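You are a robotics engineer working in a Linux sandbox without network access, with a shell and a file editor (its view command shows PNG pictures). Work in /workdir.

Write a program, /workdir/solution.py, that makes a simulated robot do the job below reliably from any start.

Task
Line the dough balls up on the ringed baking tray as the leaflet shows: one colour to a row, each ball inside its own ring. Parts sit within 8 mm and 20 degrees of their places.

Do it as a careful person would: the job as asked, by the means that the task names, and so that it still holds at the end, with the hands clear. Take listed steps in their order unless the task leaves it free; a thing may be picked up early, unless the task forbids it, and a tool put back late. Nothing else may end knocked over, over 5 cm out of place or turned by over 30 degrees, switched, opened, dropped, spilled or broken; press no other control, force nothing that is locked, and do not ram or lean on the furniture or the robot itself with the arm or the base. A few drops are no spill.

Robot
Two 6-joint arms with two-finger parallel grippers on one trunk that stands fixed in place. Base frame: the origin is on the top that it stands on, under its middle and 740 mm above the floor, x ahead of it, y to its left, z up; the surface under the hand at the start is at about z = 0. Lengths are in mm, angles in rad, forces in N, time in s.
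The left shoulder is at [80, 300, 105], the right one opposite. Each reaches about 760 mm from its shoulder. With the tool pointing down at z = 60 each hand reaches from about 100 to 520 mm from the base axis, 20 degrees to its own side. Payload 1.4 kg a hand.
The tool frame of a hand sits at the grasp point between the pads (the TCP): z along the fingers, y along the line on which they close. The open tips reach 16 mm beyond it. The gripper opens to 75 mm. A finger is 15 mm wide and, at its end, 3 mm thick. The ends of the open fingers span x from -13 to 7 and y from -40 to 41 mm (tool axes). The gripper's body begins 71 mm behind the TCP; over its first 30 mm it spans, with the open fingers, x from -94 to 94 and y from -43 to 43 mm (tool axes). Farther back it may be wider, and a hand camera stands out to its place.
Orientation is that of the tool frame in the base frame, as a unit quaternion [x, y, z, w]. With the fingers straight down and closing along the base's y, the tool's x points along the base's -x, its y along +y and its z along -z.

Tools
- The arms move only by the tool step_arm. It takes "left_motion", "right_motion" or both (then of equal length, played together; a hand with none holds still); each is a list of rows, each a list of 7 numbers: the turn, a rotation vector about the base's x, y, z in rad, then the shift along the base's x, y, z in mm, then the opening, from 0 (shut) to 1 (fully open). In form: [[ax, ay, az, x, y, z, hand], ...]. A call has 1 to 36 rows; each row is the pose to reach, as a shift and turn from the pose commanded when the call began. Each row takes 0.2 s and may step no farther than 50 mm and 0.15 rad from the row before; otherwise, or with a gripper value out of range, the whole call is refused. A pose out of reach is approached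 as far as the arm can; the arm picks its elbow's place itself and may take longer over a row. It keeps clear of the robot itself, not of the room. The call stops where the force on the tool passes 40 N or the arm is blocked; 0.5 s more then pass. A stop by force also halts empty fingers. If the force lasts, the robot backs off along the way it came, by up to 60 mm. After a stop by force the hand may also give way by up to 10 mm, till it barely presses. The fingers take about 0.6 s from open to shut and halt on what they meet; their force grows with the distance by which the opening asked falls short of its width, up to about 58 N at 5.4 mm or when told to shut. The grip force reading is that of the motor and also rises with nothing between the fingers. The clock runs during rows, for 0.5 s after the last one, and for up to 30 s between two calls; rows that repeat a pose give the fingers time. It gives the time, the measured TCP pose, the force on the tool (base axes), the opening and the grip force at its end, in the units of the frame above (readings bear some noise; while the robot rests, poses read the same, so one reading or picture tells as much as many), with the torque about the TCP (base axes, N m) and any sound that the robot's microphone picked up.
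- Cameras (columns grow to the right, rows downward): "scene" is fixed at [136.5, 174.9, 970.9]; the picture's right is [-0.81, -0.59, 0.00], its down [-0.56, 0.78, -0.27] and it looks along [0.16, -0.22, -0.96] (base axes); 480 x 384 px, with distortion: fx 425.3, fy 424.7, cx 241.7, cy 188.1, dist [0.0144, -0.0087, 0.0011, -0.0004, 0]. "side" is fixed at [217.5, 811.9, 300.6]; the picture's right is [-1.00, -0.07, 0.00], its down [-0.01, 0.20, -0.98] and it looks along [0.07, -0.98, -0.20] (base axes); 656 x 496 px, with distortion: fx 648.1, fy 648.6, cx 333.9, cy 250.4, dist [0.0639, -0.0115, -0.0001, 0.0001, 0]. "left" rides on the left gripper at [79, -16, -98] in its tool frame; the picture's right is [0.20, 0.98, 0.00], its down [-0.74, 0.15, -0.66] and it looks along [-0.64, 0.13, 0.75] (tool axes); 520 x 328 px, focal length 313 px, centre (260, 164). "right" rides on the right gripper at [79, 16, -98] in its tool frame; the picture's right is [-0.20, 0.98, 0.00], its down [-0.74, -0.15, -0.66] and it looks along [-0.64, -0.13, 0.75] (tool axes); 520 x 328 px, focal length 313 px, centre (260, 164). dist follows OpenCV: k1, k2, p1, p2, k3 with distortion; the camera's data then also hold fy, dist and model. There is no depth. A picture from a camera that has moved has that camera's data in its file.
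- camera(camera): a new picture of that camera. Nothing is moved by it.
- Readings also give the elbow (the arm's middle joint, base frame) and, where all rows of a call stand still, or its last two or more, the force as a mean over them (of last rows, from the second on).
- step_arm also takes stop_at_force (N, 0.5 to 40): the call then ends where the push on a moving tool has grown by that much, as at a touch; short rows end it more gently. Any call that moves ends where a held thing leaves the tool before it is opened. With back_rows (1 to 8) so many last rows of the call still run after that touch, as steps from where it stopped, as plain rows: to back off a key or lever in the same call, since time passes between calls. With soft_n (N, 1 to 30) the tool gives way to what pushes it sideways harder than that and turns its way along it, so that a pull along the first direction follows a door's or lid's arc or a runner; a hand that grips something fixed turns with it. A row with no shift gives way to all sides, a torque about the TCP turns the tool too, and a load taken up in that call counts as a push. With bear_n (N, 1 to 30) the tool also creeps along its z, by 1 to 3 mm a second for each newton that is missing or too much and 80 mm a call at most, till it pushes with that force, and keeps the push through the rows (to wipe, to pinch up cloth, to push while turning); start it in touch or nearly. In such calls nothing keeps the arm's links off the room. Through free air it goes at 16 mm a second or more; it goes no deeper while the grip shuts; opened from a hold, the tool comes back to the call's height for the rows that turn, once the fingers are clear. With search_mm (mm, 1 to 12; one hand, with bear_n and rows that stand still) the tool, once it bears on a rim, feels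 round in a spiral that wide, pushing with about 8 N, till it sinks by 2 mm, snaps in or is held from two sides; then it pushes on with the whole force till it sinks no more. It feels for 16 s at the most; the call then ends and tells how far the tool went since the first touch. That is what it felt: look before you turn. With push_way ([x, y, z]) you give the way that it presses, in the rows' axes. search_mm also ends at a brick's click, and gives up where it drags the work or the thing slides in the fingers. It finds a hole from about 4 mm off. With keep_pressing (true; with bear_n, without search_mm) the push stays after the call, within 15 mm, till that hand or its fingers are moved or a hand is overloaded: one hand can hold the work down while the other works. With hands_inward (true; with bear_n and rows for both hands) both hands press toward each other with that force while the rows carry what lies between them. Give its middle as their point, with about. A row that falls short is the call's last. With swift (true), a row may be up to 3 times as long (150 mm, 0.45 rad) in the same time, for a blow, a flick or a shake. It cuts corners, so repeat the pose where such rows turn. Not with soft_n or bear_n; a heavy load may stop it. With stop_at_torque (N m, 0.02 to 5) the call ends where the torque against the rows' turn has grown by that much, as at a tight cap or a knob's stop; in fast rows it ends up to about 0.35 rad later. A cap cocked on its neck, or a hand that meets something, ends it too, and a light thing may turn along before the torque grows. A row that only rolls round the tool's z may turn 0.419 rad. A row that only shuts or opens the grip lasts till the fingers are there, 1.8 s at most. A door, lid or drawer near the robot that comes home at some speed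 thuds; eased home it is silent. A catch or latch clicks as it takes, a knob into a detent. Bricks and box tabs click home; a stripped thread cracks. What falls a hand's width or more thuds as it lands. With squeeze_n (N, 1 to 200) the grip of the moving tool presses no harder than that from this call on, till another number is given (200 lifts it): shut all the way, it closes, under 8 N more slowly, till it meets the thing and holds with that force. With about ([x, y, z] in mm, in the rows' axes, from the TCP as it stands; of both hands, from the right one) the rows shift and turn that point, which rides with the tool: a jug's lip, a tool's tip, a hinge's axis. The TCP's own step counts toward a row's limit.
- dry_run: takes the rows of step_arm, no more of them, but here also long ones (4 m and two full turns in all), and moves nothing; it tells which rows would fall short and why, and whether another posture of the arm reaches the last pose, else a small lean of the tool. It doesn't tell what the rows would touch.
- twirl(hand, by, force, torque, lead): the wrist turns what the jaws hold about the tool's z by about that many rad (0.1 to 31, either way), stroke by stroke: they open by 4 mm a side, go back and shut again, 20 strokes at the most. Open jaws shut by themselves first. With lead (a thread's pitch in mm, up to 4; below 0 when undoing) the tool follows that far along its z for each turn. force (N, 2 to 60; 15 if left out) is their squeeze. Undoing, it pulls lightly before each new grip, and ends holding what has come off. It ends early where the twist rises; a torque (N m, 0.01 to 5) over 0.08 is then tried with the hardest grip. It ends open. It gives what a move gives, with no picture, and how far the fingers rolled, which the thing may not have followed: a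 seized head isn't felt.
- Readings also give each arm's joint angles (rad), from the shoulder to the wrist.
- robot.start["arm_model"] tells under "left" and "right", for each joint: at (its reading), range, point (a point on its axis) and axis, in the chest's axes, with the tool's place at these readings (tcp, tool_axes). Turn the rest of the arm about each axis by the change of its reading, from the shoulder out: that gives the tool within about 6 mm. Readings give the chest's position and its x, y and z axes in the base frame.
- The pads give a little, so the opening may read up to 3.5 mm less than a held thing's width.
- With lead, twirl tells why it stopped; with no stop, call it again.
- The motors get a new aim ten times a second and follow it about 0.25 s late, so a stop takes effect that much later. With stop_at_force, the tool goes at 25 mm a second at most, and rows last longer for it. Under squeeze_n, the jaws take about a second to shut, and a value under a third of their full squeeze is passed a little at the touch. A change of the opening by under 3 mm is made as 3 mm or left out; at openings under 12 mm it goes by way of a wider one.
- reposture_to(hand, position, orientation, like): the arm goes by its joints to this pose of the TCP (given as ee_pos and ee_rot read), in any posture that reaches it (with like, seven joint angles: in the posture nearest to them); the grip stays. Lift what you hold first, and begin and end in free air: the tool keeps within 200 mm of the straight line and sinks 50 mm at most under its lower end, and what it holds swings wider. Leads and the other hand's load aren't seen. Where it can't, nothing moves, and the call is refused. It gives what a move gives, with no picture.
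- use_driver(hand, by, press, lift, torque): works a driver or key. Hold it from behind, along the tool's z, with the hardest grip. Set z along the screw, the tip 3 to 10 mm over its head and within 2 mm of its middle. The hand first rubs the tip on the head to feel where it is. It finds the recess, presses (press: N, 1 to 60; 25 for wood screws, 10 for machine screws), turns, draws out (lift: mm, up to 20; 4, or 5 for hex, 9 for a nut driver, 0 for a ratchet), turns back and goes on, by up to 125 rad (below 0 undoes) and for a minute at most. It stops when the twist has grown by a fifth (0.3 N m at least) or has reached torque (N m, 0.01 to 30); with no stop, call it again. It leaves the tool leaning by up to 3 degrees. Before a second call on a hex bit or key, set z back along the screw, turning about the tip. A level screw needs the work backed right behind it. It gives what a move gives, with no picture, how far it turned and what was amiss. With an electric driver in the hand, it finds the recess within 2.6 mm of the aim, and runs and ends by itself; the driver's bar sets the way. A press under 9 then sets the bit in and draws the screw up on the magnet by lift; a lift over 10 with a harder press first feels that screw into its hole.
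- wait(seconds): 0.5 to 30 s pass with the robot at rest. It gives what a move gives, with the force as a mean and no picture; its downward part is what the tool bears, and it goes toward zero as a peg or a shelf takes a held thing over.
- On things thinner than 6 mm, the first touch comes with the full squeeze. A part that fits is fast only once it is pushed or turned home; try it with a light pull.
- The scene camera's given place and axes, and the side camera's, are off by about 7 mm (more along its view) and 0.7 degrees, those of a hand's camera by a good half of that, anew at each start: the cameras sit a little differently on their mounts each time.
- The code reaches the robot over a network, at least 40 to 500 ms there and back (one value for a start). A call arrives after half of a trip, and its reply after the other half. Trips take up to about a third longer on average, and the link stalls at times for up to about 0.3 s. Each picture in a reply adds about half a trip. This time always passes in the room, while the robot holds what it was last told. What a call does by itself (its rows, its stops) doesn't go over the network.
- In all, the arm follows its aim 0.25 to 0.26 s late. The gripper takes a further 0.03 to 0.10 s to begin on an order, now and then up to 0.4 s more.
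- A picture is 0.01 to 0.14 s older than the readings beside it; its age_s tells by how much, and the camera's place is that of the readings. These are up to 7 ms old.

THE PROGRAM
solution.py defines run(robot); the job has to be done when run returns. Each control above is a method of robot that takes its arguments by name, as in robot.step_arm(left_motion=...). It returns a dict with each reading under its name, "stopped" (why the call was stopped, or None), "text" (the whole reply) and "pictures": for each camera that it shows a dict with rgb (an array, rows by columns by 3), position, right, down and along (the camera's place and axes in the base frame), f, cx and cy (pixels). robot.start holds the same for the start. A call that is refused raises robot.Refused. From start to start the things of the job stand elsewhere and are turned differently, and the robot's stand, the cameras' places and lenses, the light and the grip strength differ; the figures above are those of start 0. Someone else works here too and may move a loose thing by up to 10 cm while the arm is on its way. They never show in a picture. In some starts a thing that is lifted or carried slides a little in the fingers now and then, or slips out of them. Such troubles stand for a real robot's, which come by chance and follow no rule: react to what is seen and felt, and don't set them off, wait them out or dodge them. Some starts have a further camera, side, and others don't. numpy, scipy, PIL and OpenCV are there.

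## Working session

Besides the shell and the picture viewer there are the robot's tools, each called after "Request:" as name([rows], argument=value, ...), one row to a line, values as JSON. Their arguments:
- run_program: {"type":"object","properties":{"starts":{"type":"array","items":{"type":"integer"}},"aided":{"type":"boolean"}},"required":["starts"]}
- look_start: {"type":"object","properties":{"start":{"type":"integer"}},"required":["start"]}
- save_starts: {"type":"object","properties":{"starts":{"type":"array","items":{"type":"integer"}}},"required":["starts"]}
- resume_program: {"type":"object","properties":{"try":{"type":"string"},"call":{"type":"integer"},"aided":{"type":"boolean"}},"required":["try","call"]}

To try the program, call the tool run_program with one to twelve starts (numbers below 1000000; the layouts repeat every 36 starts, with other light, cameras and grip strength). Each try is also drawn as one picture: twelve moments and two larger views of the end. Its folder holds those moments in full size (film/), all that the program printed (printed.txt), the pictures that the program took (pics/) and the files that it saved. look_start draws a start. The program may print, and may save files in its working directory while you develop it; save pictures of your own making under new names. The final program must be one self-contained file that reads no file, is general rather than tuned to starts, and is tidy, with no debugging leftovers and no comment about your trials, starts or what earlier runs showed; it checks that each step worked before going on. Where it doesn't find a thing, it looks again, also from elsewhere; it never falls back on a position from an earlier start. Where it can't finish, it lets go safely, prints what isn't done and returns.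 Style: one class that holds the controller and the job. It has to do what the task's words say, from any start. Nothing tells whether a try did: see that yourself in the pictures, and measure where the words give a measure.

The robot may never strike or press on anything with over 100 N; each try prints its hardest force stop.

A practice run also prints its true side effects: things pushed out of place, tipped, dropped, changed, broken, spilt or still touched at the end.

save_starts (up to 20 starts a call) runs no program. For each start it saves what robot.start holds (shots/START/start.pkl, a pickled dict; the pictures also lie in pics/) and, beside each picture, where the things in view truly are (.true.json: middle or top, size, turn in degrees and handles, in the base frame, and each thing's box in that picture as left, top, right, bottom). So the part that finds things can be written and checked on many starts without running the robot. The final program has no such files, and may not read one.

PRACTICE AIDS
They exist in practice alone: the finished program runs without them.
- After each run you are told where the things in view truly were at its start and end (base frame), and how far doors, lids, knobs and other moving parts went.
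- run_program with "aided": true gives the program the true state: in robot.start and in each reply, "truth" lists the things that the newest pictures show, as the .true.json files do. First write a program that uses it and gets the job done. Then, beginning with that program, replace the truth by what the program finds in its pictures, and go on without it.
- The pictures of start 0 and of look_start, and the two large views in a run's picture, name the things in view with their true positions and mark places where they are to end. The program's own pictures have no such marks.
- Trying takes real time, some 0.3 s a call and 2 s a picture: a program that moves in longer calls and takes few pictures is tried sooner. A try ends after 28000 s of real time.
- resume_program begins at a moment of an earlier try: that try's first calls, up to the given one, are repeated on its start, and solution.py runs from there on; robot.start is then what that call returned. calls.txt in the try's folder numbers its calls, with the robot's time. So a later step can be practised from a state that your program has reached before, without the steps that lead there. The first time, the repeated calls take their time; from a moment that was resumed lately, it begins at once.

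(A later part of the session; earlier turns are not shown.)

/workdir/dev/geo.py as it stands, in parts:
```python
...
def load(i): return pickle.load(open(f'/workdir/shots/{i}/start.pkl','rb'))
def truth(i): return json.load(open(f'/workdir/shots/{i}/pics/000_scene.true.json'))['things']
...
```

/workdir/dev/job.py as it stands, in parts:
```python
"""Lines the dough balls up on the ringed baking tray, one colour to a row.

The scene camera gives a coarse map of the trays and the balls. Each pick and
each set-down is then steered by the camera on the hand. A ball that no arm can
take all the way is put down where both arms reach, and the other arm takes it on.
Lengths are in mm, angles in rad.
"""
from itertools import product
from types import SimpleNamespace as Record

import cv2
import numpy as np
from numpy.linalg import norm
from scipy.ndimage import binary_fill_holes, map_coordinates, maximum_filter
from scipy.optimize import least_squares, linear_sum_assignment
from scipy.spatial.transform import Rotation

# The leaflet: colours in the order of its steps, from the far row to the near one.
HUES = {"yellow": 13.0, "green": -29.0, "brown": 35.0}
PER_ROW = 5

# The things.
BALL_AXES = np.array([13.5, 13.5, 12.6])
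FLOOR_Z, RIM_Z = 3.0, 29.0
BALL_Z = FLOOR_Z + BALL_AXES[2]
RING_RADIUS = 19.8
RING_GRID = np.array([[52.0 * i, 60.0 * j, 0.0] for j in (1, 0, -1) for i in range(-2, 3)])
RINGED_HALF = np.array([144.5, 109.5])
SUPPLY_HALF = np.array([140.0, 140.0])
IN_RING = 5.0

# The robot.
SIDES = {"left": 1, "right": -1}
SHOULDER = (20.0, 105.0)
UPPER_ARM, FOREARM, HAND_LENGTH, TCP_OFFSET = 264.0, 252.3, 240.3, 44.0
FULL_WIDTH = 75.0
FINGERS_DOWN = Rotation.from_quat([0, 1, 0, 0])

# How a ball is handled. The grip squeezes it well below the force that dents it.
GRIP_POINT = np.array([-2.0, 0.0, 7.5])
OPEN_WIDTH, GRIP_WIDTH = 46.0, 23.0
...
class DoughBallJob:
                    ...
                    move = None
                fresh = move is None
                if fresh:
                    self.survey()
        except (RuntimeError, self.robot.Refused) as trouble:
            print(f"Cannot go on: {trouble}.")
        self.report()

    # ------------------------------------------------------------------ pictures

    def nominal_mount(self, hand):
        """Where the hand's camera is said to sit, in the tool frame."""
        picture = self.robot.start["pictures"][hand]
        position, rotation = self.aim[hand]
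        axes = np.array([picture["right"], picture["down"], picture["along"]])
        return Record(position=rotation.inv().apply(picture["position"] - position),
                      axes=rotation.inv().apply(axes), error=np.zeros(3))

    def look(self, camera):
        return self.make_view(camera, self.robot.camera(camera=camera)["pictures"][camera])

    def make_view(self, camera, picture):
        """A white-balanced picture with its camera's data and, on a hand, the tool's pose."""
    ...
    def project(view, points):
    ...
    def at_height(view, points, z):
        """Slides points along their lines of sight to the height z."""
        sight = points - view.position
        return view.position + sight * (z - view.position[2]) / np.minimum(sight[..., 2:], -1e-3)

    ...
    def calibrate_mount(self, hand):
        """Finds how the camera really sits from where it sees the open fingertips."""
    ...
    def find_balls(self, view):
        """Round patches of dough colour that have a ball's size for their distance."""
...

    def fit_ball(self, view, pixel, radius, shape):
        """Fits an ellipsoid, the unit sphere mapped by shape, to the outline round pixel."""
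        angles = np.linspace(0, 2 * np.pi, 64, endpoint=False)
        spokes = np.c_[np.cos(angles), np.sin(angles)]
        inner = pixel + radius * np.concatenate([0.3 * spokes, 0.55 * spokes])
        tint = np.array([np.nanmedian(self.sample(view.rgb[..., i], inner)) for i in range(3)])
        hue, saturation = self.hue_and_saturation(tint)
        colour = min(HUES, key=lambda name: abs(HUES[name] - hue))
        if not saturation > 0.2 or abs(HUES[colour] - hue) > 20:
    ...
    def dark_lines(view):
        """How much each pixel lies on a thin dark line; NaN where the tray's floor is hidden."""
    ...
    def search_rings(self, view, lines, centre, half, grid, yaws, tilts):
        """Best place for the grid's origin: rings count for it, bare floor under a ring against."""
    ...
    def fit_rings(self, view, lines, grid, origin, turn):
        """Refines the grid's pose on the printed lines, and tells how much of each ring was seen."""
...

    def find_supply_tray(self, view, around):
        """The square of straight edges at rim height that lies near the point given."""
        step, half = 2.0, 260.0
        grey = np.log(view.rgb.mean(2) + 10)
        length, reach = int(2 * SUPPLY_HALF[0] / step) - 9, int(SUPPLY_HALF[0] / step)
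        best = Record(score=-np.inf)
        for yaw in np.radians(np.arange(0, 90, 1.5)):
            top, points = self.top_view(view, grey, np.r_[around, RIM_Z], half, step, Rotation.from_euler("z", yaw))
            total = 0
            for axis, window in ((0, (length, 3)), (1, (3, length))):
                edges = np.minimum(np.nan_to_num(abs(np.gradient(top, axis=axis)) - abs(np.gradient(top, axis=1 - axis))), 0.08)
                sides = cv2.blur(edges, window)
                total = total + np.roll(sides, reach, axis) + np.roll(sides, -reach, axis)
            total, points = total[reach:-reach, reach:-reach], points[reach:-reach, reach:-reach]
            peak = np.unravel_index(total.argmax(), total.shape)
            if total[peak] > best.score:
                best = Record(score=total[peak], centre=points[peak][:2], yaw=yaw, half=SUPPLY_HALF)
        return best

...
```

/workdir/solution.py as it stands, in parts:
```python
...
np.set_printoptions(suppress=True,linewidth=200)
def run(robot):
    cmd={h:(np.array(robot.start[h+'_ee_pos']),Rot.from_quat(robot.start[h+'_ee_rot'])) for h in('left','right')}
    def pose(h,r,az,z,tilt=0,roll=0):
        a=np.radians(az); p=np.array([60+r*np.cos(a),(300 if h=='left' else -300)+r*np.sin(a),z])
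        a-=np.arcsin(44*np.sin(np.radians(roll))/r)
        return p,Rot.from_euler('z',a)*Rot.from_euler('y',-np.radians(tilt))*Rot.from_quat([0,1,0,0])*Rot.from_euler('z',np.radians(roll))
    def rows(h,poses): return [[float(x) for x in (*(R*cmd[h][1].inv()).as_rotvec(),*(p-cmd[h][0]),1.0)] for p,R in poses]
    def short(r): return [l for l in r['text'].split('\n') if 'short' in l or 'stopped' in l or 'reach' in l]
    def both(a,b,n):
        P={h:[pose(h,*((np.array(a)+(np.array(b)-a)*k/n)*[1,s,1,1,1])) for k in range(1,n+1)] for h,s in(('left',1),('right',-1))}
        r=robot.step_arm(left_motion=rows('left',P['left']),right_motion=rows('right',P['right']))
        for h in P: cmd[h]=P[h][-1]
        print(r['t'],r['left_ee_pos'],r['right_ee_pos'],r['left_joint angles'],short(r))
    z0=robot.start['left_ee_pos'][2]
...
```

View /workdir/dev/m0.png

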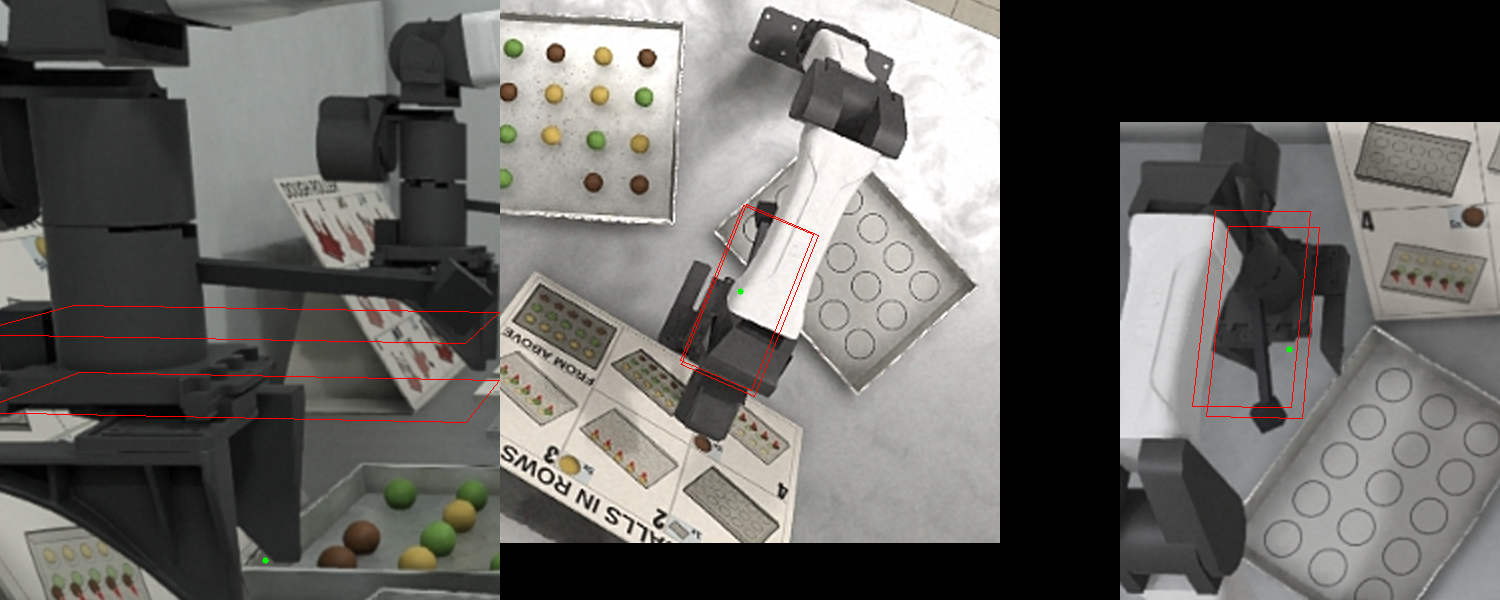

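```bash
cd /workdir && python3 - <<'E'
src=open('dev/job.py').read()
pic=src[src.index('    # ------------------------------------------------------------------ pictures'):src.index('    def find_supply_tray')]
head='''"""Lines the dough balls up on the ringed baking tray, one colour to a row.

The scene camera gives a coarse map of the trays and the balls. Each pick and
each set-down is then steered by the camera on the hand. A ball that no arm can
take all the way is put down where both arms reach, and the other arm takes it on.
Lengths are in mm and angles in rad. A stance is (x, y, z, lean, roll): the TCP,
how far the fingers point away from the arm's base, and their turn about themselves.
"""
from itertools import product
from types import SimpleNamespace as Record

import cv2
import numpy as np
from numpy.linalg import norm
from scipy.ndimage import binary_fill_holes, map_coordinates, maximum_filter
from scipy.optimize import least_squares
from scipy.sparse.csgraph import connected_components
from scipy.spatial.transform import Rotation

UP = np.array([0.0, 0.0, 1.0])

# The leaflet: colours (with their hues) in the order of its steps, from the far row to the near one.
HUES = {"yellow": 13.0, "green": -29.0, "brown": 35.0}
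PER_ROW = 5
RING_COLOURS = [colour for colour in HUES for _ in range(PER_ROW)]

# The things.
BALL_AXES = np.array([13.5, 13.5, 12.6])
FLOOR_Z, RIM_Z = 3.0, 29.0
BALL_Z = FLOOR_Z + BALL_AXES[2]
RING_RADIUS = 19.8
RING_GRID = np.array([[52.0 * i, 60.0 * j, 0.0] for j in (1, 0, -1) for i in range(-2, 3)])
RINGED_HALF = np.array([144.5, 109.5])
SUPPLY_HALF = np.array([140.0, 140.0])
IN_RING = 5.0

# The robot.
SIDES = {"left": 1, "right": -1}
SHOULDER_OUT, SHOULDER_Z = 20.0, 105.0
UPPER_ARM, FOREARM, HAND_LENGTH, TCP_OFFSET = 264.0, 252.3, 240.3, 44.0
WRIST_BEND = np.radians(12)
FULL_WIDTH = 75.0
FINGERS_DOWN = Rotation.from_quat([0, 1, 0, 0])
FINGER_EDGE = [(-5, 16), (7, 16), (-13, 7), (-2, 7), (8, 7), (-20, 0), (-6, 0), (8, 0),
               (-25, -8), (-8, -8), (9, -8), (-33, -20), (9, -20)]
HAND_OUTLINE = [(-94, -45, -85), (-94, 0, -85), (-94, 45, -85), (-44, -60, -85), (-44, 60, -85),
                (8, -60, -85), (8, 60, -85), (50, 0, -110), (100, -20, -105), (100, 20, -105)]
# How near to its own base the left hand gets, by roll in degrees; the right hand is its mirror image.
NEAR_LIMIT = ((-105, -88, -60, -45, -30, -15, 0, 15, 33, 50, 70, 88, 105),
              (152, 139, 129, 119, 108, 124, 164, 163, 136, 126, 132, 140, 153))

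# How a ball is handled. The grip squeezes it well below the force that dents it.
GRIP_POINT = np.array([-2.0, 0.0, 7.5])
OPEN_WIDTH, GRIP_WIDTH = 46.0, 23.0
LOW_Z, HOVER_Z, HIGH_Z = BALL_Z + GRIP_POINT[2], 70.0, 200.0
ATTITUDES = np.radians(list(product((-10, -5, 0, 5, 10, 16),
                                    (0, 15, -15, 33, -33, 50, -50, 70, -70, 88, -88, 105, -105))))
EXTRA_MOVE_COST = 3.0

# Poses about an arm's base: radius, azimuth (outward positive), height and lean.
PARKED = ((380.0, 2.35, HIGH_Z, 0.35), (280.0, 1.5, HIGH_Z, 0.35))
ASIDE = (280.0, 0.9, HIGH_Z, 0.35)
SEARCH = [(210.0, azimuth, 170.0, 0.0) for azimuth in (1.1, 0.4, -0.3, -0.9)]


class DoughBallJob:
    """The controller and the job. A step that goes wrong raises RuntimeError."""

    def __init__(self, robot):
        self.robot = robot
        self.reading = robot.start
        self.base = {hand: np.array(robot.start["arm_model"][hand]["point"][0][:2]) for hand in SIDES}
        self.width = dict.fromkeys(SIDES, FULL_WIDTH)
        self.aim, self.stance, self.mount = {}, {}, {}
        for hand in SIDES:
            self.adopt_measured_pose(hand)
            self.mount[hand] = self.nominal_mount(hand)
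        self.active = "left"
        self.ringed = self.supply = self.rings = self.clutter = self.held = None
        self.balls, self.fixes, self.penalties = [], [], []

    # ------------------------------------------------------------------ the job

    def run(self):
        try:
            self.prepare()
            self.work()
        except (RuntimeError, self.robot.Refused) as trouble:
            print(f"Cannot go on: {trouble}.")
            self.let_go()
        self.report()

    def prepare(self):
        self.park(PARKED[0])
        for hand in SIDES:
            self.calibrate_mount(hand)
        self.survey()
        if self.supply is None or self.rings is None:
            raise RuntimeError("the trays are nowhere to be seen")
        self.register_map()

    def work(self):
        """Moves balls till a fresh survey finds nothing left to do."""
        setbacks, surveyed = 0, False
        for _ in range(100):
            move = self.next_move() if setbacks < 15 else None
            if move is None and surveyed:
                return
            surveyed = move is None or not self.attempt(move)
            if surveyed:
                setbacks += 1
                self.survey()
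        self.survey()

    def attempt(self, move):
        """Carries out one move; if it fails, lets go and makes that way of doing it less attractive."""
        place, attitude = move.ball.xy, move.pick
        try:
            self.pick(move)
            place, attitude = move.goal, move.place
            self.put_down(move.hand, move.goal, move.place, move.ring)
            return True
        except RuntimeError as trouble:
            print(f"Looking again: {trouble}.")
            alike = abs(ATTITUDES[:, 1] - ATTITUDES[attitude, 1]) < 0.4
            self.penalties.append(Record(hand=move.hand, xy=place, cost=1.5 * alike))
            self.let_go()
            return False

    def let_go(self):
        """Puts back what is still held, opens the fingers and lifts them clear."""
        hand = self.active
        try:
            if self.held is not None:
                self.lift(hand)
                self.put_down(hand, self.held.ball.xy, self.held.attitude, None)
        except (RuntimeError, self.robot.Refused) as trouble:
            print(f"Could not put the ball back: {trouble}.")
        try:
            if self.held is not None:
                self.shift(hand, (LOW_Z + 4 - self.stance[hand][2]) * UP)
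        except (RuntimeError, self.robot.Refused) as trouble:
            print(f"Could not lower the ball: {trouble}.")
        self.held = None
        try:
            self.set_width(hand, OPEN_WIDTH)
            self.lift(hand)
        except (RuntimeError, self.robot.Refused) as trouble:
            print(f"Could not lift the hand: {trouble}.")

    def report(self):
        missing = [RING_COLOURS[ring] for ring in self.empty_rings()]
        if not missing:
            print("Done: each ball lies in a ring of its colour's row.")
        for colour in HUES:
            if colour in missing:
                print(f"Not done: the {colour} row lacks {missing.count(colour)} of its {PER_ROW} balls.")

    # ------------------------------------------------------------------ picking and putting down

    def pick(self, move):
        hand, ball = move.hand, move.ball
        self.take_over(hand)
        self.travel({hand: self.stance_over(hand, ball.xy, move.pick)})
        view = self.look(hand)
        centre = self.identify(view, ball)
        for _ in range(8):
            miss = centre - view.tcp - view.turn.apply(GRIP_POINT)
            if (abs(view.turn.inv().apply(miss)) < (2.5, 2.5, 2.0)).all():
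                break
            self.close_in(hand, miss, pause_height=20.0)
            view = self.look(hand)
            centre = self.follow(view, ball.colour, centre)
        else:
            raise RuntimeError(f"the fingers do not come to rest round the {ball.colour} ball")
        self.fixes.append(Record(hand=hand, xy=ball.xy, offset=centre - np.r_[ball.xy, BALL_Z]))
        self.set_width(hand, GRIP_WIDTH)
        in_tool = view.turn.inv().apply(centre - view.tcp) * (1, 0, 1)
        self.held = Record(ball=ball, attitude=move.pick, in_tool=in_tool)
        self.lift(hand)

    def put_down(self, hand, goal, attitude, ring):
        """Sets the held ball down at goal on the map, by the printed ring if there is one."""
        ball = self.held.ball
        self.travel({hand: self.stance_over(hand, goal, attitude)})
        view = self.look(hand)
        centre = self.find_held_ball(view)
        rest = np.r_[goal, BALL_Z] + self.offset(hand, goal)
        if ring is not None:
            tray = self.find_ring(view, ring, rest - BALL_AXES[2] * UP)
            rest = tray.origin + BALL_AXES[2] * tray.turn.apply(UP)
        for other in self.find_balls(view):
            if other.roundness > 0.5 and norm(other.centre - rest) < 33:
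                raise RuntimeError("another ball lies where this one is to go")
        for count in range(8):
            gap = max(0.5, 4.5 - self.held.in_tool[2])
            miss = rest + gap * UP - centre
            if norm(miss[:2]) < 2.0 + 0.3 * count and abs(miss[2]) < 1.5:
                break
            self.close_in(hand, miss, pause_height=12.0)
            view = self.look(hand)
            centre = self.find_held_ball(view)
            if ring is not None:
                tray = self.follow_ring(view, ring, tray)
                rest = tray.origin + BALL_AXES[2] * tray.turn.apply(UP)
        else:
            raise RuntimeError(f"the {ball.colour} ball does not come to rest over its place")
        self.set_width(hand, OPEN_WIDTH)
        self.held, ball.xy = None, goal
        self.lift(hand)
        view = self.look(hand)
        centre = self.follow(view, ball.colour, rest)
        if ring is not None:
            self.fixes.append(Record(hand=hand, xy=goal, offset=rest - np.r_[goal, BALL_Z]))
            tray = self.follow_ring(view, ring, tray)
            rest = tray.origin + BALL_AXES[2] * tray.turn.apply(UP)
            centre = self.at_height(view, centre, rest[2])
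        ball.xy = goal + (centre - rest)[:2]

    def close_in(self, hand, miss, pause_height):
        """One step toward a place below; it pauses above it till the hand is well over it."""
        across, drop = norm(miss[:2]), -miss[2]
        stay = 0.0
        if drop > pause_height + 10 or (across > 7 and drop > 5):
            stay = min(drop, pause_height)
        gain = 1.0 if drop - stay > 5 else 0.75
        self.shift(hand, gain * (miss + stay * UP))

    def lift(self, hand):
        """Straight up: the joints' friction pushes a rising hand outward, so it aims a little inward."""
        rise = HOVER_Z - self.stance[hand][2]
        if rise > 5:
            inward = self.base[hand] - self.stance[hand][:2]
            self.shift(hand, np.r_[3 * inward / norm(inward), rise])

    def identify(self, view, ball):
        """The middle of this ball in a hand's view, provided its neighbours lie as the map has them."""
        seen = [other for other in self.find_balls(view) if other.roundness > 0.6]
        expected = ball.xy + self.offset(view.camera, ball.xy)[:2]
        matches = [other for other in seen if other.colour == ball.colour and norm(other.centre[:2] - expected) < 25]
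        if not matches:
            raise RuntimeError(f"the {ball.colour} ball is no longer where it was")
        centre = min(matches, key=lambda other: norm(other.centre[:2] - expected)).centre
        for other in seen:
            apart = (other.centre - centre)[:2]
            if norm(apart) < 50 and all(norm(known.xy - ball.xy - apart) > 12 for known in self.balls):
                raise RuntimeError(f"another ball has come near the {ball.colour} one")
        return centre

    def follow(self, view, colour, centre):
        """Finds a resting ball again. Its size gives its distance only roughly, so the old height counts too."""
        ball = self.refit_ball(view, centre, np.diag(BALL_AXES))
        if ball is None or ball.colour != colour or norm(ball.centre - centre) > 15:
            raise RuntimeError(f"the {colour} ball is no longer under the hand")
        return self.at_height(view, ball.centre, centre[2] + np.clip(0.6 * (ball.centre[2] - centre[2]), -2.5, 2.5))

    def find_held_ball(self, view):
        """The middle of the ball between the fingers, where it may have slid."""
        held = self.held
        centre = view.tcp + view.turn.apply(held.in_tool)
        squeezed = np.diag([BALL_AXES[0], GRIP_WIDTH / 2 + 0.3, BALL_AXES[2]])
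        ball = self.refit_ball(view, centre, view.turn.as_matrix() @ squeezed)
        if ball is None or ball.colour != held.ball.colour or norm(ball.centre - centre) > 20:
            self.held = None
            raise RuntimeError(f"the {held.ball.colour} ball has left the fingers")
        # A ball slides mostly along the fingers, so its bearing tells more than its size.
        eye, seen = view.turn.inv().apply([view.position - view.tcp, ball.centre - view.tcp])
        x = held.in_tool[0] + 0.2 * (seen[0] - held.in_tool[0])
        held.in_tool = eye + (seen - eye) * (x - eye[0]) / (seen[0] - eye[0])
        return view.tcp + view.turn.apply(held.in_tool)

    def find_ring(self, view, ring, expected):
        """The pose of the tray about this ring, provided it lies as the map has it."""
        lines, grid = self.dark_lines(view), RING_GRID - RING_GRID[ring]
        tilts = list(product(np.radians([-5, -2.5, 0, 2.5, 5]), repeat=2))
        yaws = self.ringed.yaw + np.radians(np.arange(-8, 9, 2))
        anywhere = self.search_rings(view, lines, expected, 140, grid, yaws, tilts)
        if norm(anywhere.origin - expected) > 22:
            raise RuntimeError("the ringed tray is no longer where it was")
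        return self.follow_ring(view, ring, anywhere)

    def follow_ring(self, view, ring, tray):
        tray = self.fit_rings(view, self.dark_lines(view), RING_GRID - RING_GRID[ring], tray.origin, tray.turn)
        if tray.found[ring] < 0.2 or tray.found.sum() < 0.5 * tray.visible[tray.visible > 0.7].sum():
            raise RuntimeError("the rings are not where they were")
        return tray

    # ------------------------------------------------------------------ the map

    def viewpoints(self):
        """Views of the table: from the scene camera with the arms out of the way, then from the hands."""
        for pose in PARKED:
            self.park(pose)
            yield self.look("scene")
        for hand in SIDES:
            for pose in SEARCH:
                self.travel({hand: self.stance_at(hand, *pose)})
                yield self.look(hand)
            self.travel({hand: self.stance_at(hand, *PARKED[0])})

    def survey(self):
        """Maps the trays and the balls anew, from as many viewpoints as it takes."""
        self.balls, self.rings = [], None
        for view in self.viewpoints():
            seen = [Record(colour=ball.colour, roundness=ball.roundness, xy=self.on_map(view, ball.centre, BALL_Z))
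                    for ball in self.find_balls(view) if ball.roundness > 0.6]
            if self.supply is None:
                self.map_supply_tray(seen)
            if self.rings is None:
                self.map_ringed_tray(view)
            if self.supply is not None:
                self.map_balls(seen, 12 if view.camera == "scene" else 40)
            if self.rings is not None and len(self.balls) == len(RING_GRID):
                break
        self.park(PARKED[0])

    def on_map(self, view, point, z):
        xy = self.at_height(view, point, z)[:2]
        return xy - self.offset(view.camera, xy)[:2] if view.camera in SIDES else xy

    def map_supply_tray(self, seen):
        """The balls start evenly spread over their tray, so their outline gives its middle and turn."""
        if len(seen) < 12:
            return
        places = np.array([ball.xy for ball in seen], np.float32)
        _, labels = connected_components(norm(places[:, None] - places, axis=2) < 80)
        batch = places[labels == np.bincount(labels).argmax()]
        if len(batch) < 12:
            return
        outlines = [cv2.minAreaRect(np.delete(batch, stray, 0)) for stray in range(len(batch))]
        centre, _, degrees = min(outlines, key=lambda outline: outline[1][0] * outline[1][1])
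        self.supply = Record(centre=np.array(centre), yaw=np.radians(degrees), half=SUPPLY_HALF)

    def map_ringed_tray(self, view):
        """Finds the grid of rings; some ring of each row and each column must be in sight."""
        lines = self.dark_lines(view)
        middle, half = (view.tcp[:2], 400) if view.camera in SIDES else ((300, 0), 800)
        guess = self.search_rings(view, lines, np.r_[middle, FLOOR_Z], half, RING_GRID,
                                  np.radians(np.arange(0, 180, 2)), [(0, 0)])
        tray = self.fit_rings(view, lines, RING_GRID, guess.origin, guess.turn)
        found = tray.found.reshape(len(HUES), PER_ROW) > 0.45
        if found.sum() < 10 or not (found.any(0).all() and found.any(1).all()):
            return
        rings = np.array([self.on_map(view, ring, FLOOR_Z) for ring in tray.origin + tray.turn.apply(RING_GRID)])
        centre = rings.mean(0)
        # The tray is the same both ways round: the first row is the far one, and stays the same row.
        ahead = centre if self.ringed is None else self.ringed.first_row
        if (rings[:PER_ROW].mean(0) - centre) @ ahead < 0:
            rings = rings[::-1]
        along = rings[PER_ROW - 1::PER_ROW].mean(0) - rings[::PER_ROW].mean(0)
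        self.rings = rings
        self.ringed = Record(centre=centre, yaw=np.arctan2(along[1], along[0]), half=RINGED_HALF,
                             first_row=rings[:PER_ROW].mean(0) - centre)

    def map_balls(self, seen, same_within):
        """Takes the likeliest balls of each colour; what else looks like dough at first sight never counts."""
        def stray(ball):
            return max(0.0, min(self.outside(tray, ball.xy) for tray in self.trays()))

        for ball in sorted(seen, key=lambda ball: stray(ball) + 100 * (1 - ball.roundness)):
            alike = [known for known in self.balls if known.colour == ball.colour]
            known = alike + [other for other in self.clutter or [] if other.colour == ball.colour]
            likely = stray(ball) == 0 or (stray(ball) < 150 and ball.roundness > 0.85)
            if likely and len(alike) < PER_ROW and all(norm(ball.xy - other.xy) > same_within for other in known):
                self.balls.append(ball)
        if self.clutter is None:
            self.clutter = [ball for ball in seen if stray(ball) > 0 and all(ball is not known for known in self.balls)]

    def register_map(self):
        """Learns how far the scene camera's map is off by matching the balls' pattern in a hand's view."""
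        hand = min(SIDES, key=lambda hand: norm(self.supply.centre - self.base[hand]))
        radius, azimuth = self.polar(hand, self.supply.centre)
        self.take_over(hand)
        for back in (60, 110, 10):
            self.travel({hand: self.stance_at(hand, max(radius - back, 200), SIDES[hand] * azimuth, 110.0, 0.0)})
            view = self.look(hand)
            seen = [ball for ball in self.find_balls(view) if ball.roundness > 0.7 and norm(ball.centre - view.tcp) < 220]
            pairs = [(known, ball) for known in self.balls for ball in seen if known.colour == ball.colour]
            shifts = np.array([ball.centre[:2] - known.xy for known, ball in pairs]).reshape(-1, 2)
            agree = (norm(shifts[:, None] - shifts, axis=2) < 14) & (norm(shifts, axis=1) < 75)
            if len(pairs) and agree.sum(1).max() >= max(3, 0.6 * len(seen)):
                shift = np.median(shifts[agree[agree.sum(1).argmax()]], 0)
                self.fixes.append(Record(hand=None, xy=self.supply.centre, offset=np.r_[shift, 0.0]))
                return
        raise RuntimeError("the hand's camera does not see the balls that the scene camera shows")

    def offset(self, hand, xy):
        """How far the hand's readings lie from the map here, going by the visits nearby."""
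        if not self.fixes:
            return np.zeros(3)
        trust = {hand: 1.0, None: 0.001}
        weights = [trust.get(fix.hand, 0.02) / (40 + norm(fix.xy - xy)) ** 3 for fix in self.fixes]
        return np.average([fix.offset for fix in self.fixes], 0, weights)

    def trays(self):
        return [tray for tray in (self.supply, self.ringed) if tray is not None]

    @staticmethod
    def outside(tray, xy):
        """How far points lie outside a tray's rim; below zero inside it."""
        cos, sin = np.cos(tray.yaw), np.sin(tray.yaw)
        return (abs((xy - tray.centre) @ [[cos, -sin], [sin, cos]]) - tray.half).max(-1)

    def home_of(self, ball):
        """The ring of its own row that the ball lies in, if any."""
        if self.rings is None:
            return None
        distances = norm(self.rings - ball.xy, axis=1)
        ring = int(distances.argmin())
        return ring if distances[ring] < IN_RING and RING_COLOURS[ring] == ball.colour else None

    def empty_rings(self):
        filled = [self.home_of(ball) for ball in self.balls]
        return [ring for ring in range(len(RING_GRID)) if ring not in filled]

    # ------------------------------------------------------------------ planning

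    def next_move(self):
        """The next move for the first row that can be taken further, checked by dry runs."""
        for colour in HUES if self.rings is not None else ():
            for _ in range(40):
                move = self.plan_row(colour)
                if move is None:
                    break
                if self.reaches(move.hand, move.ball.xy, move.pick) and self.reaches(move.hand, move.goal, move.place):
                    return move
        return None

    def plan_row(self, colour):
        """Each loose ball's cheapest way into the row; of these the cheapest, with the active hand first."""
        goals = [Record(xy=self.rings[ring], ring=ring) for ring in self.empty_rings() if RING_COLOURS[ring] == colour]
        loose = [ball for ball in self.balls if ball.colour == colour and self.home_of(ball) is None]
        if not goals or not loose:
            return None
        cache, stages, moves = {}, None, []
        for ball in loose:
            move = self.cheapest_move(ball, goals, cache)
            if move.cost > EXTRA_MOVE_COST + 2:
                stages = stages or self.stages(colour, goals, cache)
                move = min(move, self.cheapest_relay(ball, stages, cache), key=lambda move: move.cost)
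            moves.append(move)
        moves = [move for move in moves if np.isfinite(move.cost)]
        if not moves:
            return self.clear_the_way(goals, loose, cache)
        return min(moves, key=lambda move: move.cost + 10 * (move.hand != self.active))

    def cheapest_move(self, ball, goals, cache, hands=SIDES):
        """The best hand, goal and pair of attitudes; the ball must end as upright as it lay."""
        tilt = ATTITUDES[:, :1] * np.c_[np.cos(ATTITUDES[:, 1]), np.sin(ATTITUDES[:, 1])]
        tipping = np.degrees(norm(tilt[:, None] - tilt, axis=2))
        change = np.where(tipping < 10.5, (tipping / 6) ** 2, np.inf) + 0.15 * abs(ATTITUDES[:, 1:] - ATTITUDES[:, 1])
        best = Record(cost=np.inf)
        for hand in hands:
            pick = self.grip_costs(hand, ball.xy, [ball], cache)
            arrive = pick[:, None] + change
            for goal in goals if np.isfinite(pick).any() else ():
                place = self.grip_costs(hand, goal.xy, [ball, getattr(goal, "occupant", None)], cache)
                total = arrive + place + getattr(goal, "onward", 0.0)
                first, second = np.unravel_index(total.argmin(), total.shape)
                if total[first, second] < best.cost:
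                    best = Record(cost=total[first, second], hand=hand, ball=ball, pick=first, place=second,
                                  goal=goal.xy, ring=goal.ring, stage=goal)
        return best

    def free_spots(self, colour):
        """Places on either tray where a ball of this colour can wait."""
        cos, sin = np.cos(self.supply.yaw), np.sin(self.supply.yaw)
        grid = np.array(list(product(np.linspace(-104, 104, 14), repeat=2))) @ [[cos, sin], [-sin, cos]]
        spots = [Record(xy=xy, ring=None) for xy in self.supply.centre + grid]
        spots += [Record(xy=xy, ring=ring) for ring, xy in enumerate(self.rings) if RING_COLOURS[ring] != colour]
        return [spot for spot in spots if all(norm(spot.xy - ball.xy) > 44 for ball in self.balls)]

    def stages(self, colour, goals, cache):
        """Places from which a ball gets into the row in one move, with what that and clearing them costs."""
        spots = self.free_spots(colour)
        for spot in spots:
            spot.onward = EXTRA_MOVE_COST + self.cheapest_move(spot, goals, cache).cost
        for ball in self.balls:
            if ball.colour == colour and self.home_of(ball) is not None:
                first = self.cheapest_move(ball, goals, cache)
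                spots.append(Record(xy=ball.xy, ring=None, occupant=ball, first=first, onward=EXTRA_MOVE_COST + first.cost))
            elif ball.colour != colour and self.home_of(ball) is None:
                onward = self.cheapest_move(ball, goals, cache).cost
                if np.isfinite(onward):
                    first = self.move_aside(ball, goals, cache)
                    spots.append(Record(xy=ball.xy, ring=None, occupant=ball, first=first,
                                        onward=2 * EXTRA_MOVE_COST + first.cost + onward))
        return [spot for spot in spots if np.isfinite(spot.onward)]

    def cheapest_relay(self, ball, stages, cache):
        """The first move of the ball's best way by a stage: its own, or that of the ball lying there."""
        move = self.cheapest_move(ball, stages, cache)
        if np.isfinite(move.cost) and hasattr(move.stage, "first"):
            return Record(**{**vars(move.stage.first), "cost": move.cost})
        return move

    def move_aside(self, ball, goals, cache):
        spots = [spot for spot in self.free_spots(ball.colour) if all(norm(spot.xy - goal.xy) > 45 for goal in goals)]
        return self.cheapest_move(ball, spots, cache)

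    def clear_the_way(self, goals, loose, cache):
        """Moves aside a ball that lies too near an empty ring or a ball that is wanted."""
        moves = [self.move_aside(ball, goals, cache) for ball in self.balls
                 if any(ball is not other and norm(ball.xy - other.xy) < 42 for other in goals + loose)]
        return min((move for move in moves if np.isfinite(move.cost)), key=lambda move: move.cost, default=None)

    def grip_costs(self, hand, xy, ignored, cache):
        """How awkward each attitude is for holding a ball at xy; infinite where it cannot be done."""
        near = [ball for ball in self.balls if norm(ball.xy - xy) < 75 and all(ball is not other for other in ignored)]
        key = (hand, *xy, *map(id, near))
        if key not in cache:
            cache[key] = self.reach_costs(hand, xy)
            if np.isfinite(cache[key]).any():
                cache[key] += self.clearance_costs(hand, xy, near)
        return cache[key]

    @staticmethod
    def tightness(room, least, enough, scale):
        return np.where(room < least, np.inf, (np.maximum(enough - room, 0) / scale) ** 2)

    def reach_costs(self, hand, xy):
        lean, roll = ATTITUDES.T
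        radius, _ = self.polar(hand, xy + self.offset(hand, xy)[:2])
        nearest = np.interp(np.degrees(SIDES[hand] * roll), *NEAR_LIMIT) + lean * (50 + 70 * np.cos(roll) ** 4)
        return (self.tightness(self.farthest(HOVER_Z, lean, roll) - radius, 5, 55, 25)
                + self.tightness(radius - nearest, -4, 45, 22)
                + (max(radius - 430, 0) / 60) ** 2
                + (lean / 0.25) ** 2 + (lean * np.sin(roll) / 0.07) ** 2 + (roll / 2) ** 2
                + sum(item.cost for item in self.penalties if item.hand == hand and norm(item.xy - xy) < 15))

    def clearance_costs(self, hand, xy, near):
        """Keeps the open fingers off other balls and the rims, and the hand off the pole and the other base."""
        stances = np.c_[np.tile(np.r_[xy, LOW_Z], (len(ATTITUDES), 1)), ATTITUDES]
        turns = self.orientation(hand, stances).as_matrix().transpose(0, 2, 1)
        edge = [(x, side * (OPEN_WIDTH / 2 + out * (3 + 0.27 * (16 - z))), z)
                for (x, z), side, out in product(FINGER_EDGE, (-1, 1), (0, 1))]
        fingers = np.r_[xy, BALL_Z] + (edge - GRIP_POINT) @ turns
        room = [norm(fingers - np.r_[ball.xy, BALL_Z], axis=2) - BALL_AXES[0] for ball in near]
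        room += [np.hypot(self.outside(tray, fingers[..., :2]), np.maximum(fingers[..., 2] - RIM_Z, 0)) - 2
                 for tray in self.trays()]
        for tray in self.trays():
            across = self.outside(tray, fingers[..., :2]) * self.outside(tray, xy) < 0
            room.append(np.where(across & (fingers[..., 2] < RIM_Z), -1.0, np.inf))
        if any(norm(ball.xy - xy) < 24 for ball in near):
            return np.full(len(ATTITUDES), np.inf)
        body = (xy + self.offset(hand, xy)[:2]) + (np.array(HAND_OUTLINE, float) @ turns)[..., :2]
        posts = np.minimum(norm(body, axis=2), norm(body - self.base[hand] * (1, -1), axis=2) - 30)
        return self.tightness(np.min(room, (0, 2)), 0.5, 10, 3.5) + self.tightness(posts.min(1), 25, 70, 25)

    def reaches(self, hand, xy, attitude):
        """Asks the robot whether the hand gets there; if not, that attitude is ruled out there."""
        over = self.stance_over(hand, xy, attitude)
        way = self.route(hand, over)
        low = over - np.r_[0, 0, HOVER_Z - LOW_Z + 2, 0, 0]
        inward = np.r_[self.base[hand] - over[:2], 0, 0, 0] / self.polar(hand, over)[0]
        stances = np.vstack([way[np.linspace(0, len(way) - 1, 24).astype(int)], low, low + 2 * inward])
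        if "short" not in self.robot.dry_run(**{f"{hand}_motion": self.rows(hand, stances)})["text"]:
            return True
        self.penalties.append(Record(hand=hand, xy=xy, cost=np.where(np.arange(len(ATTITUDES)) == attitude, np.inf, 0)))
        return False

    # ------------------------------------------------------------------ moving

    def polar(self, hand, points):
        x, y = np.moveaxis(points[..., :2] - self.base[hand], -1, 0)
        return np.hypot(x, y), np.arctan2(y, x)

    def stance_at(self, hand, radius, azimuth, z, lean):
        xy = self.base[hand] + radius * np.array([np.cos(azimuth), SIDES[hand] * np.sin(azimuth)])
        return np.r_[xy, z, lean, 0.0]

    def stance_over(self, hand, xy, attitude):
        return np.r_[xy + self.offset(hand, xy)[:2], HOVER_Z, ATTITUDES[attitude]]

    def orientation(self, hand, stances):
        """The tool's turn at these stances, with the wrist in the plane of the arm."""
        radius, azimuth = self.polar(hand, stances)
        lean, roll = stances[:, 3], stances[:, 4]
        heading = azimuth - np.arcsin(np.clip(TCP_OFFSET * np.sin(roll) / radius, -1, 1))
        return (Rotation.from_euler("ZY", np.c_[heading, -lean]) * FINGERS_DOWN
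                * Rotation.from_rotvec(roll[:, None] * UP))

    @staticmethod
    def farthest(z, lean, roll):
        """The greatest distance of the TCP from the arm's base."""
        ahead, aside = TCP_OFFSET * np.cos(roll), TCP_OFFSET * np.sin(roll)
        height = z + ahead * np.sin(lean) + HAND_LENGTH * np.cos(lean) - SHOULDER_Z
        slope = np.minimum(np.arcsin(height / (UPPER_ARM + FOREARM)) - 0.15, WRIST_BEND + lean)
        upper = np.sqrt(np.maximum(UPPER_ARM ** 2 - (height - FOREARM * np.sin(slope)) ** 2, 0))
        wrist = SHOULDER_OUT + upper + FOREARM * np.cos(slope)
        return np.hypot(wrist - ahead * np.cos(lean) + HAND_LENGTH * np.sin(lean), aside)

    def leg(self, hand, start, goal):
        """Stances from start to goal: straight as seen from above, but bent to stay within reach."""
        share = np.linspace(0, 1, 100)
        stances = start + share[:, None] * (goal - start)
        (first, heading), (last, final) = self.polar(hand, start), self.polar(hand, goal)
        sweep = min(abs(final - heading), 2.6) / np.pi
        radius = np.sinc(sweep) / ((1 - share) * np.sinc(sweep * (1 - share)) / first + share * np.sinc(sweep * share) / last)
        leeway = 2 * norm((goal - start) * (1, 1, 0, 100, 100)) * np.c_[share, 1 - share]
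        inner = np.minimum(200 + 0.4 * np.maximum(stances[:, 2] - HOVER_Z, 0), ((first, last) + leeway).min(1))
        outer = np.maximum(self.farthest(*stances[:, 2:].T) - 15, ((first, last) - leeway).max(1))
        radius, azimuth = np.minimum(np.maximum(radius, inner), outer), heading + share * (final - heading)
        stances[:, :2] = self.base[hand] + radius[:, None] * np.c_[np.cos(azimuth), np.sin(azimuth)]
        return stances

    def route(self, hand, goal):
        """Low over the trays; to and from anywhere else by a swing high above the table."""
        start = self.stance[hand]
        points = [start, goal]
        if max(start[2], goal[2]) > 150:
            points[1:1] = [self.stance_at(hand, 280.0, SIDES[hand] * self.polar(hand, end)[1], HIGH_Z, 0.3)
                           for end in (start, goal) if end[2] <= 150]
        return np.vstack([self.leg(hand, *ends) for ends in zip(points, points[1:])])

    def paced(self, hand, way, stride):
        """Picks one stance per row along the way, easing in and out."""
        turns = self.orientation(hand, way)
        effort = np.maximum(norm(np.diff(way[:, :3], axis=0), axis=1) / stride,
                            (turns[1:] * turns[:-1].inv()).magnitude() / 0.135)
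        done = np.r_[0, np.cumsum(effort + 1e-6)]
        for count in range(1, 200):
            steps = np.minimum(1, np.minimum(0.45 * np.arange(1, count + 1), 0.3 * np.arange(count, 0, -1)))
            if steps.sum() >= done[-1]:
                break
        marks = np.cumsum(steps) / steps.sum() * done[-1]
        return np.array([np.interp(marks, done, column) for column in way.T]).T

    def travel(self, goals):
        self.play({hand: self.paced(hand, self.route(hand, goal), 44.0) for hand, goal in goals.items()}, 2)

    def shift(self, hand, step):
        way = self.stance[hand] + np.linspace(0, 1, 10)[:, None] * np.r_[step, 0, 0]
        self.play({hand: self.paced(hand, way, 14.0)}, 2)

    def park(self, pose):
        goals = {hand: self.stance_at(hand, *pose) for hand in SIDES}
        for hand in SIDES:
            if norm(goals[hand] - self.stance[hand]) < 10:
                del goals[hand]
        if goals:
            self.travel(goals)

    def take_over(self, hand):
        """Gives the table to this hand; the other one steps aside."""
        for other in SIDES:
            if other != hand and self.stance[other][2] < 150:
                self.travel({other: self.stance_at(other, *ASIDE)})
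        self.active, self.width[hand] = hand, OPEN_WIDTH

    def set_width(self, hand, width):
        """Opens or shuts the fingers gently where they stand."""
        self.width[hand] = width
        for _ in range(3):
            now = self.reading[f"{hand}_grip_width"]
            if abs(now - width) < 2.5:
                return
            rows = [[0.0] * 6 + [float(now + share * (width - now)) / FULL_WIDTH] for share in (0.55, 1, 1)]
            self.reading = self.robot.step_arm(**{f"{hand}_motion": rows})
            if self.reading["stopped"]:
                self.adopt_measured_pose(hand)
        if abs(self.reading[f"{hand}_grip_width"] - width) >= 2.5:
            raise RuntimeError("the fingers are held up")

    def rows(self, hand, stances):
        position, rotation = self.aim[hand]
        turns = (self.orientation(hand, stances) * rotation.inv()).as_rotvec()
        return np.c_[turns, stances[:, :3] - position, np.full(len(stances), self.width[hand] / FULL_WIDTH)].tolist()

    def play(self, ways, rest_rows):
        """Sends the ways of one hand or both, and checks that they were followed to their ends."""
        length = max(map(len, ways.values())) + rest_rows
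        ways = {hand: way[np.minimum(np.arange(length), len(way) - 1)] for hand, way in ways.items()}
        for part in np.array_split(np.arange(length), -(-length // 22)):
            self.reading = self.robot.step_arm(**{f"{hand}_motion": self.rows(hand, way[part]) for hand, way in ways.items()})
            fault = self.reading["stopped"] or ("out of reach" in self.reading["text"] and "a pose is out of reach")
            for hand, way in ways.items():
                self.stance[hand] = way[part[-1]]
                self.aim[hand] = way[part[-1], :3], self.orientation(hand, way[part])[-1]
                if norm(self.aim[hand][0] - self.reading[f"{hand}_ee_pos"]) > 25:
                    fault = fault or "the hand lags far behind"
            if fault:
                for hand in ways:
                    self.adopt_measured_pose(hand)
                raise RuntimeError(f"the move was cut short ({fault})")

    def adopt_measured_pose(self, hand):
        """After a stop the robot aims at where it stands."""
        position = np.array(self.reading[f"{hand}_ee_pos"], float)
        joints = self.reading[f"{hand}_joint angles"]
        self.aim[hand] = position, Rotation.from_quat(self.reading[f"{hand}_ee_rot"])
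        self.stance[hand] = np.r_[position, np.pi - joints[1] - joints[3] - joints[4], -joints[6]]

'''
pic=pic.replace('''    def fit_ball(self, view''','''    def refit_ball(self, view, centre, shape):
        """Fits the outline of a ball that is thought to be near centre."""
        ball = None
        for _ in range(2):
            radius = view.focal[0] * 0.95 * BALL_AXES[0] / norm(centre - view.position)
            ball = self.fit_ball(view, self.project(view, centre), radius, shape)
            if ball is None:
                return None
            centre = ball.centre
        return ball if ball.roundness > 0.4 else None

    def fit_ball(self, view''')
open('dev/job.py','w').write(head+pic.rstrip()+'''


def run(robot):
    DoughBallJob(robot).run()
''')
E
cat > dev/plansim.py <<'E'
import sys,time; sys.path.insert(0,'dev')
from geo import load,truth
from job import *
import json
def setup(s):
    st=load(s); J=DoughBallJob(Record(start=st)); v=J.make_view('scene',st['pictures']['scene']); T=truth(s)
    B=J.find_balls(v); P=np.array([J.at_height(v,b.centre,BALL_Z)[:2] for b in B]); TB=np.array([t['centre'][:2] for t in T if 'ball' in t['name']])
    D=P[:,None]-TB[None]; c=D[norm(D,axis=2)<60]; o=max(c,key=lambda o:(norm(D-o,axis=2)<6).sum())
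    J.balls=[Record(colour=B[norm(P-o-x,axis=1).argmin()].colour,xy=x) for x in TB]
    J.map_supply_tray(J.balls); tr=[t for t in T if 'tray' in t['name']][0]; c=np.array(tr['centre'][:2])
    R=Rotation.from_euler('z',tr['yaw'],degrees=True).apply(RING_GRID)[:,:2]+c
    if (R[:5].mean(0)-c)@c<0: R=R[::-1]
    J.rings=R; J.ringed=Record(centre=c,yaw=np.radians(tr['yaw']),half=RINGED_HALF); J.reaches=lambda *a:True
    return J
if __name__=='__main__':
  for s in map(int,sys.argv[1:]) if sys.argv[1:] else range(36):
    J=setup(s); seq=''; worst=(0,); t0=time.time(); rmax=0; lean=[]
    for n in range(70):
        m=J.next_move()
        if m is None: break
        for xy,a in((m.ball.xy,m.pick),(m.goal,m.place)):
            c=J.grip_costs(m.hand,xy,[m.ball],{})[a]; r=J.polar(m.hand,xy)[0]; rmax=max(rmax,r)
            worst=max(worst,(round(float(c),1),int(r),*np.degrees(ATTITUDES[a]).round().astype(int).tolist()))
        m.ball.xy=m.goal; J.active=m.hand
        ch=m.ball.colour[0]; seq+=(ch.upper() if m.hand=='left' else ch)+('' if J.home_of(m.ball) is not None else '.' if m.ring is None else ':')
    print(s,n,len(J.empty_rings()),seq,worst,int(rmax),'%.0fs'%(time.time()-t0))
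E
python3 dev/plansim.py
```

```text
0 24 0 Yy:y:y.YYYy:YGg.g:g:g.GGGGBbbbb.B (3.9, 478, 0, 105) 478 6s
1 20 0 YYYYy.YGGg.g.g.GGGBBBBb.B (3.3, 474, 0, -105) 474 7s
2 15 0 YYYYYGGGGGBBBBB (3.7, 477, 0, 105) 477 0s
3 19 0 YYYYYGGg.g.g.GGGBBBBb.B (2.4, 466, 0, 105) 466 6s
4 25 0 YYYy.y.YYGg.g.g.g.GGGGBb.b.b.b.BBBB (3.1, 480, 16, 0) 480 7s
5 18 0 YYYYYGGGg.g.GGBBBBb.B (3.6, 476, 0, 105) 476 6s
6 15 0 YYYYYGGGGGBBBBB (3.1, 129, 0, -50) 456 0s
7 15 0 YYYYYGGGGGBBBBB (2.5, 464, 0, -105) 464 0s
8 16 0 yyyyy:Ygggggbbbbb (3.8, 485, 5, 105) 485 1s
9 19 0 yyyyy:YggggGgbbbBbBb (2.8, 469, 0, -105) 469 2s
10 16 0 YYYYYGGGGg.GBBBBB (1.9, 145, 0, 50) 459 3s
11 15 0 YYYYYGGGGGBBBBB (2.0, 460, 0, 105) 460 0s
12 15 0 YYYYYGGGGGBBBBB (3.1, 123, 0, -33) 441 0s
13 15 0 YYYYYGGGGGBBBBB (1.1, 439, 10, 0) 439 0s
14 28 0 Yb.y.y.y:y:YYYYGg.g.g.g:GGGGb.bb.bb.BBb.B (5.9, 502, 5, -105) 502 9s
15 15 0 YYYYYGGGGGBBBBB (0.4, 318, 0, 70) 403 0s
16 21 0 YYYYy.YGGGg.g.GGBBb.b.b.BBB (2.1, 464, 0, -105) 464 7s
17 15 0 YYYYYGGGGGBBBBB (5.2, 496, 5, 105) 496 1s
18 22 0 YYYy.y.YYGGg.g.g.GGGBBBb.b.BB (3.4, 475, 0, 105) 480 7s
19 27 0 y:y:y:b.y.YYYYy:YGgg:g.g:GGGbbBbBbBb (2.9, 458, 0, -88) 464 7s
20 15 0 YYYYYGGGGGBBBBB (0.8, 149, 0, -15) 404 0s
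21 15 0 YYYYYGGGGGBBBBB (0.9, 441, 0, -105) 441 0s
22 15 0 YYYYYGGGGGBBBBB (3.4, 475, 0, -105) 475 0s
23 24 0 YYYy.y.YYGg.g.g.g.GGGGBBb.b.b.BBB (3.4, 475, 0, 105) 475 7s
24 26 0 Yb.y.y:y:y:YYYYGg.g.g:g:GGGGb.bbbb.BB (6.6, 507, 5, 105) 507 6s
25 28 0 y:y:y:y.b.y.YYYYy:YGg:gg:g.GGGbbBbBbBb (5.0, 476, 0, 105) 485 8s
26 23 0 YYYy.y.YYGg.g.g.g:GGGGBbbb.Bb.B (3.1, 481, 16, 0) 481 5s
27 24 0 YYy:y.y:YYYGgg.g:g.GGGBbb.b.BBb.B (3.3, 483, 16, 0) 483 6s
28 15 0 YYYYYGGGGGBBBBB (0.7, 430, 10, 0) 430 0s
29 16 0 YYYYYGGGGg.GBBBBB (3.7, 483, 5, -105) 483 3s
30 27 0 Yy:b.y.y.y:YYYYGg.g:g.g.GGGGbbb.Bb.Bb.B (4.0, 487, 5, 105) 487 6s
31 22 0 YYYy.y.YYGGg.g.g.GGGBBBb.b.BB (3.2, 474, 0, 105) 474 7s
32 18 0 YYYYYGGGg.g.GGBBBBb.B (2.5, 124, 0, -33) 463 6s
33 15 0 YYYYYGGGGGBBBBB (1.8, 461, 0, -105) 461 0s
34 28 0 Yy.b.y.y:YYYy.YGg.g.g.g:GGGGb.b.bb.b.BBBB (5.0, 482, 0, 105) 482 7s
35 24 0 YYy:y.y:YYYGgg.g:g.GGGBbb.b.BBb.B (4.5, 481, 0, -105) 484 6s
```

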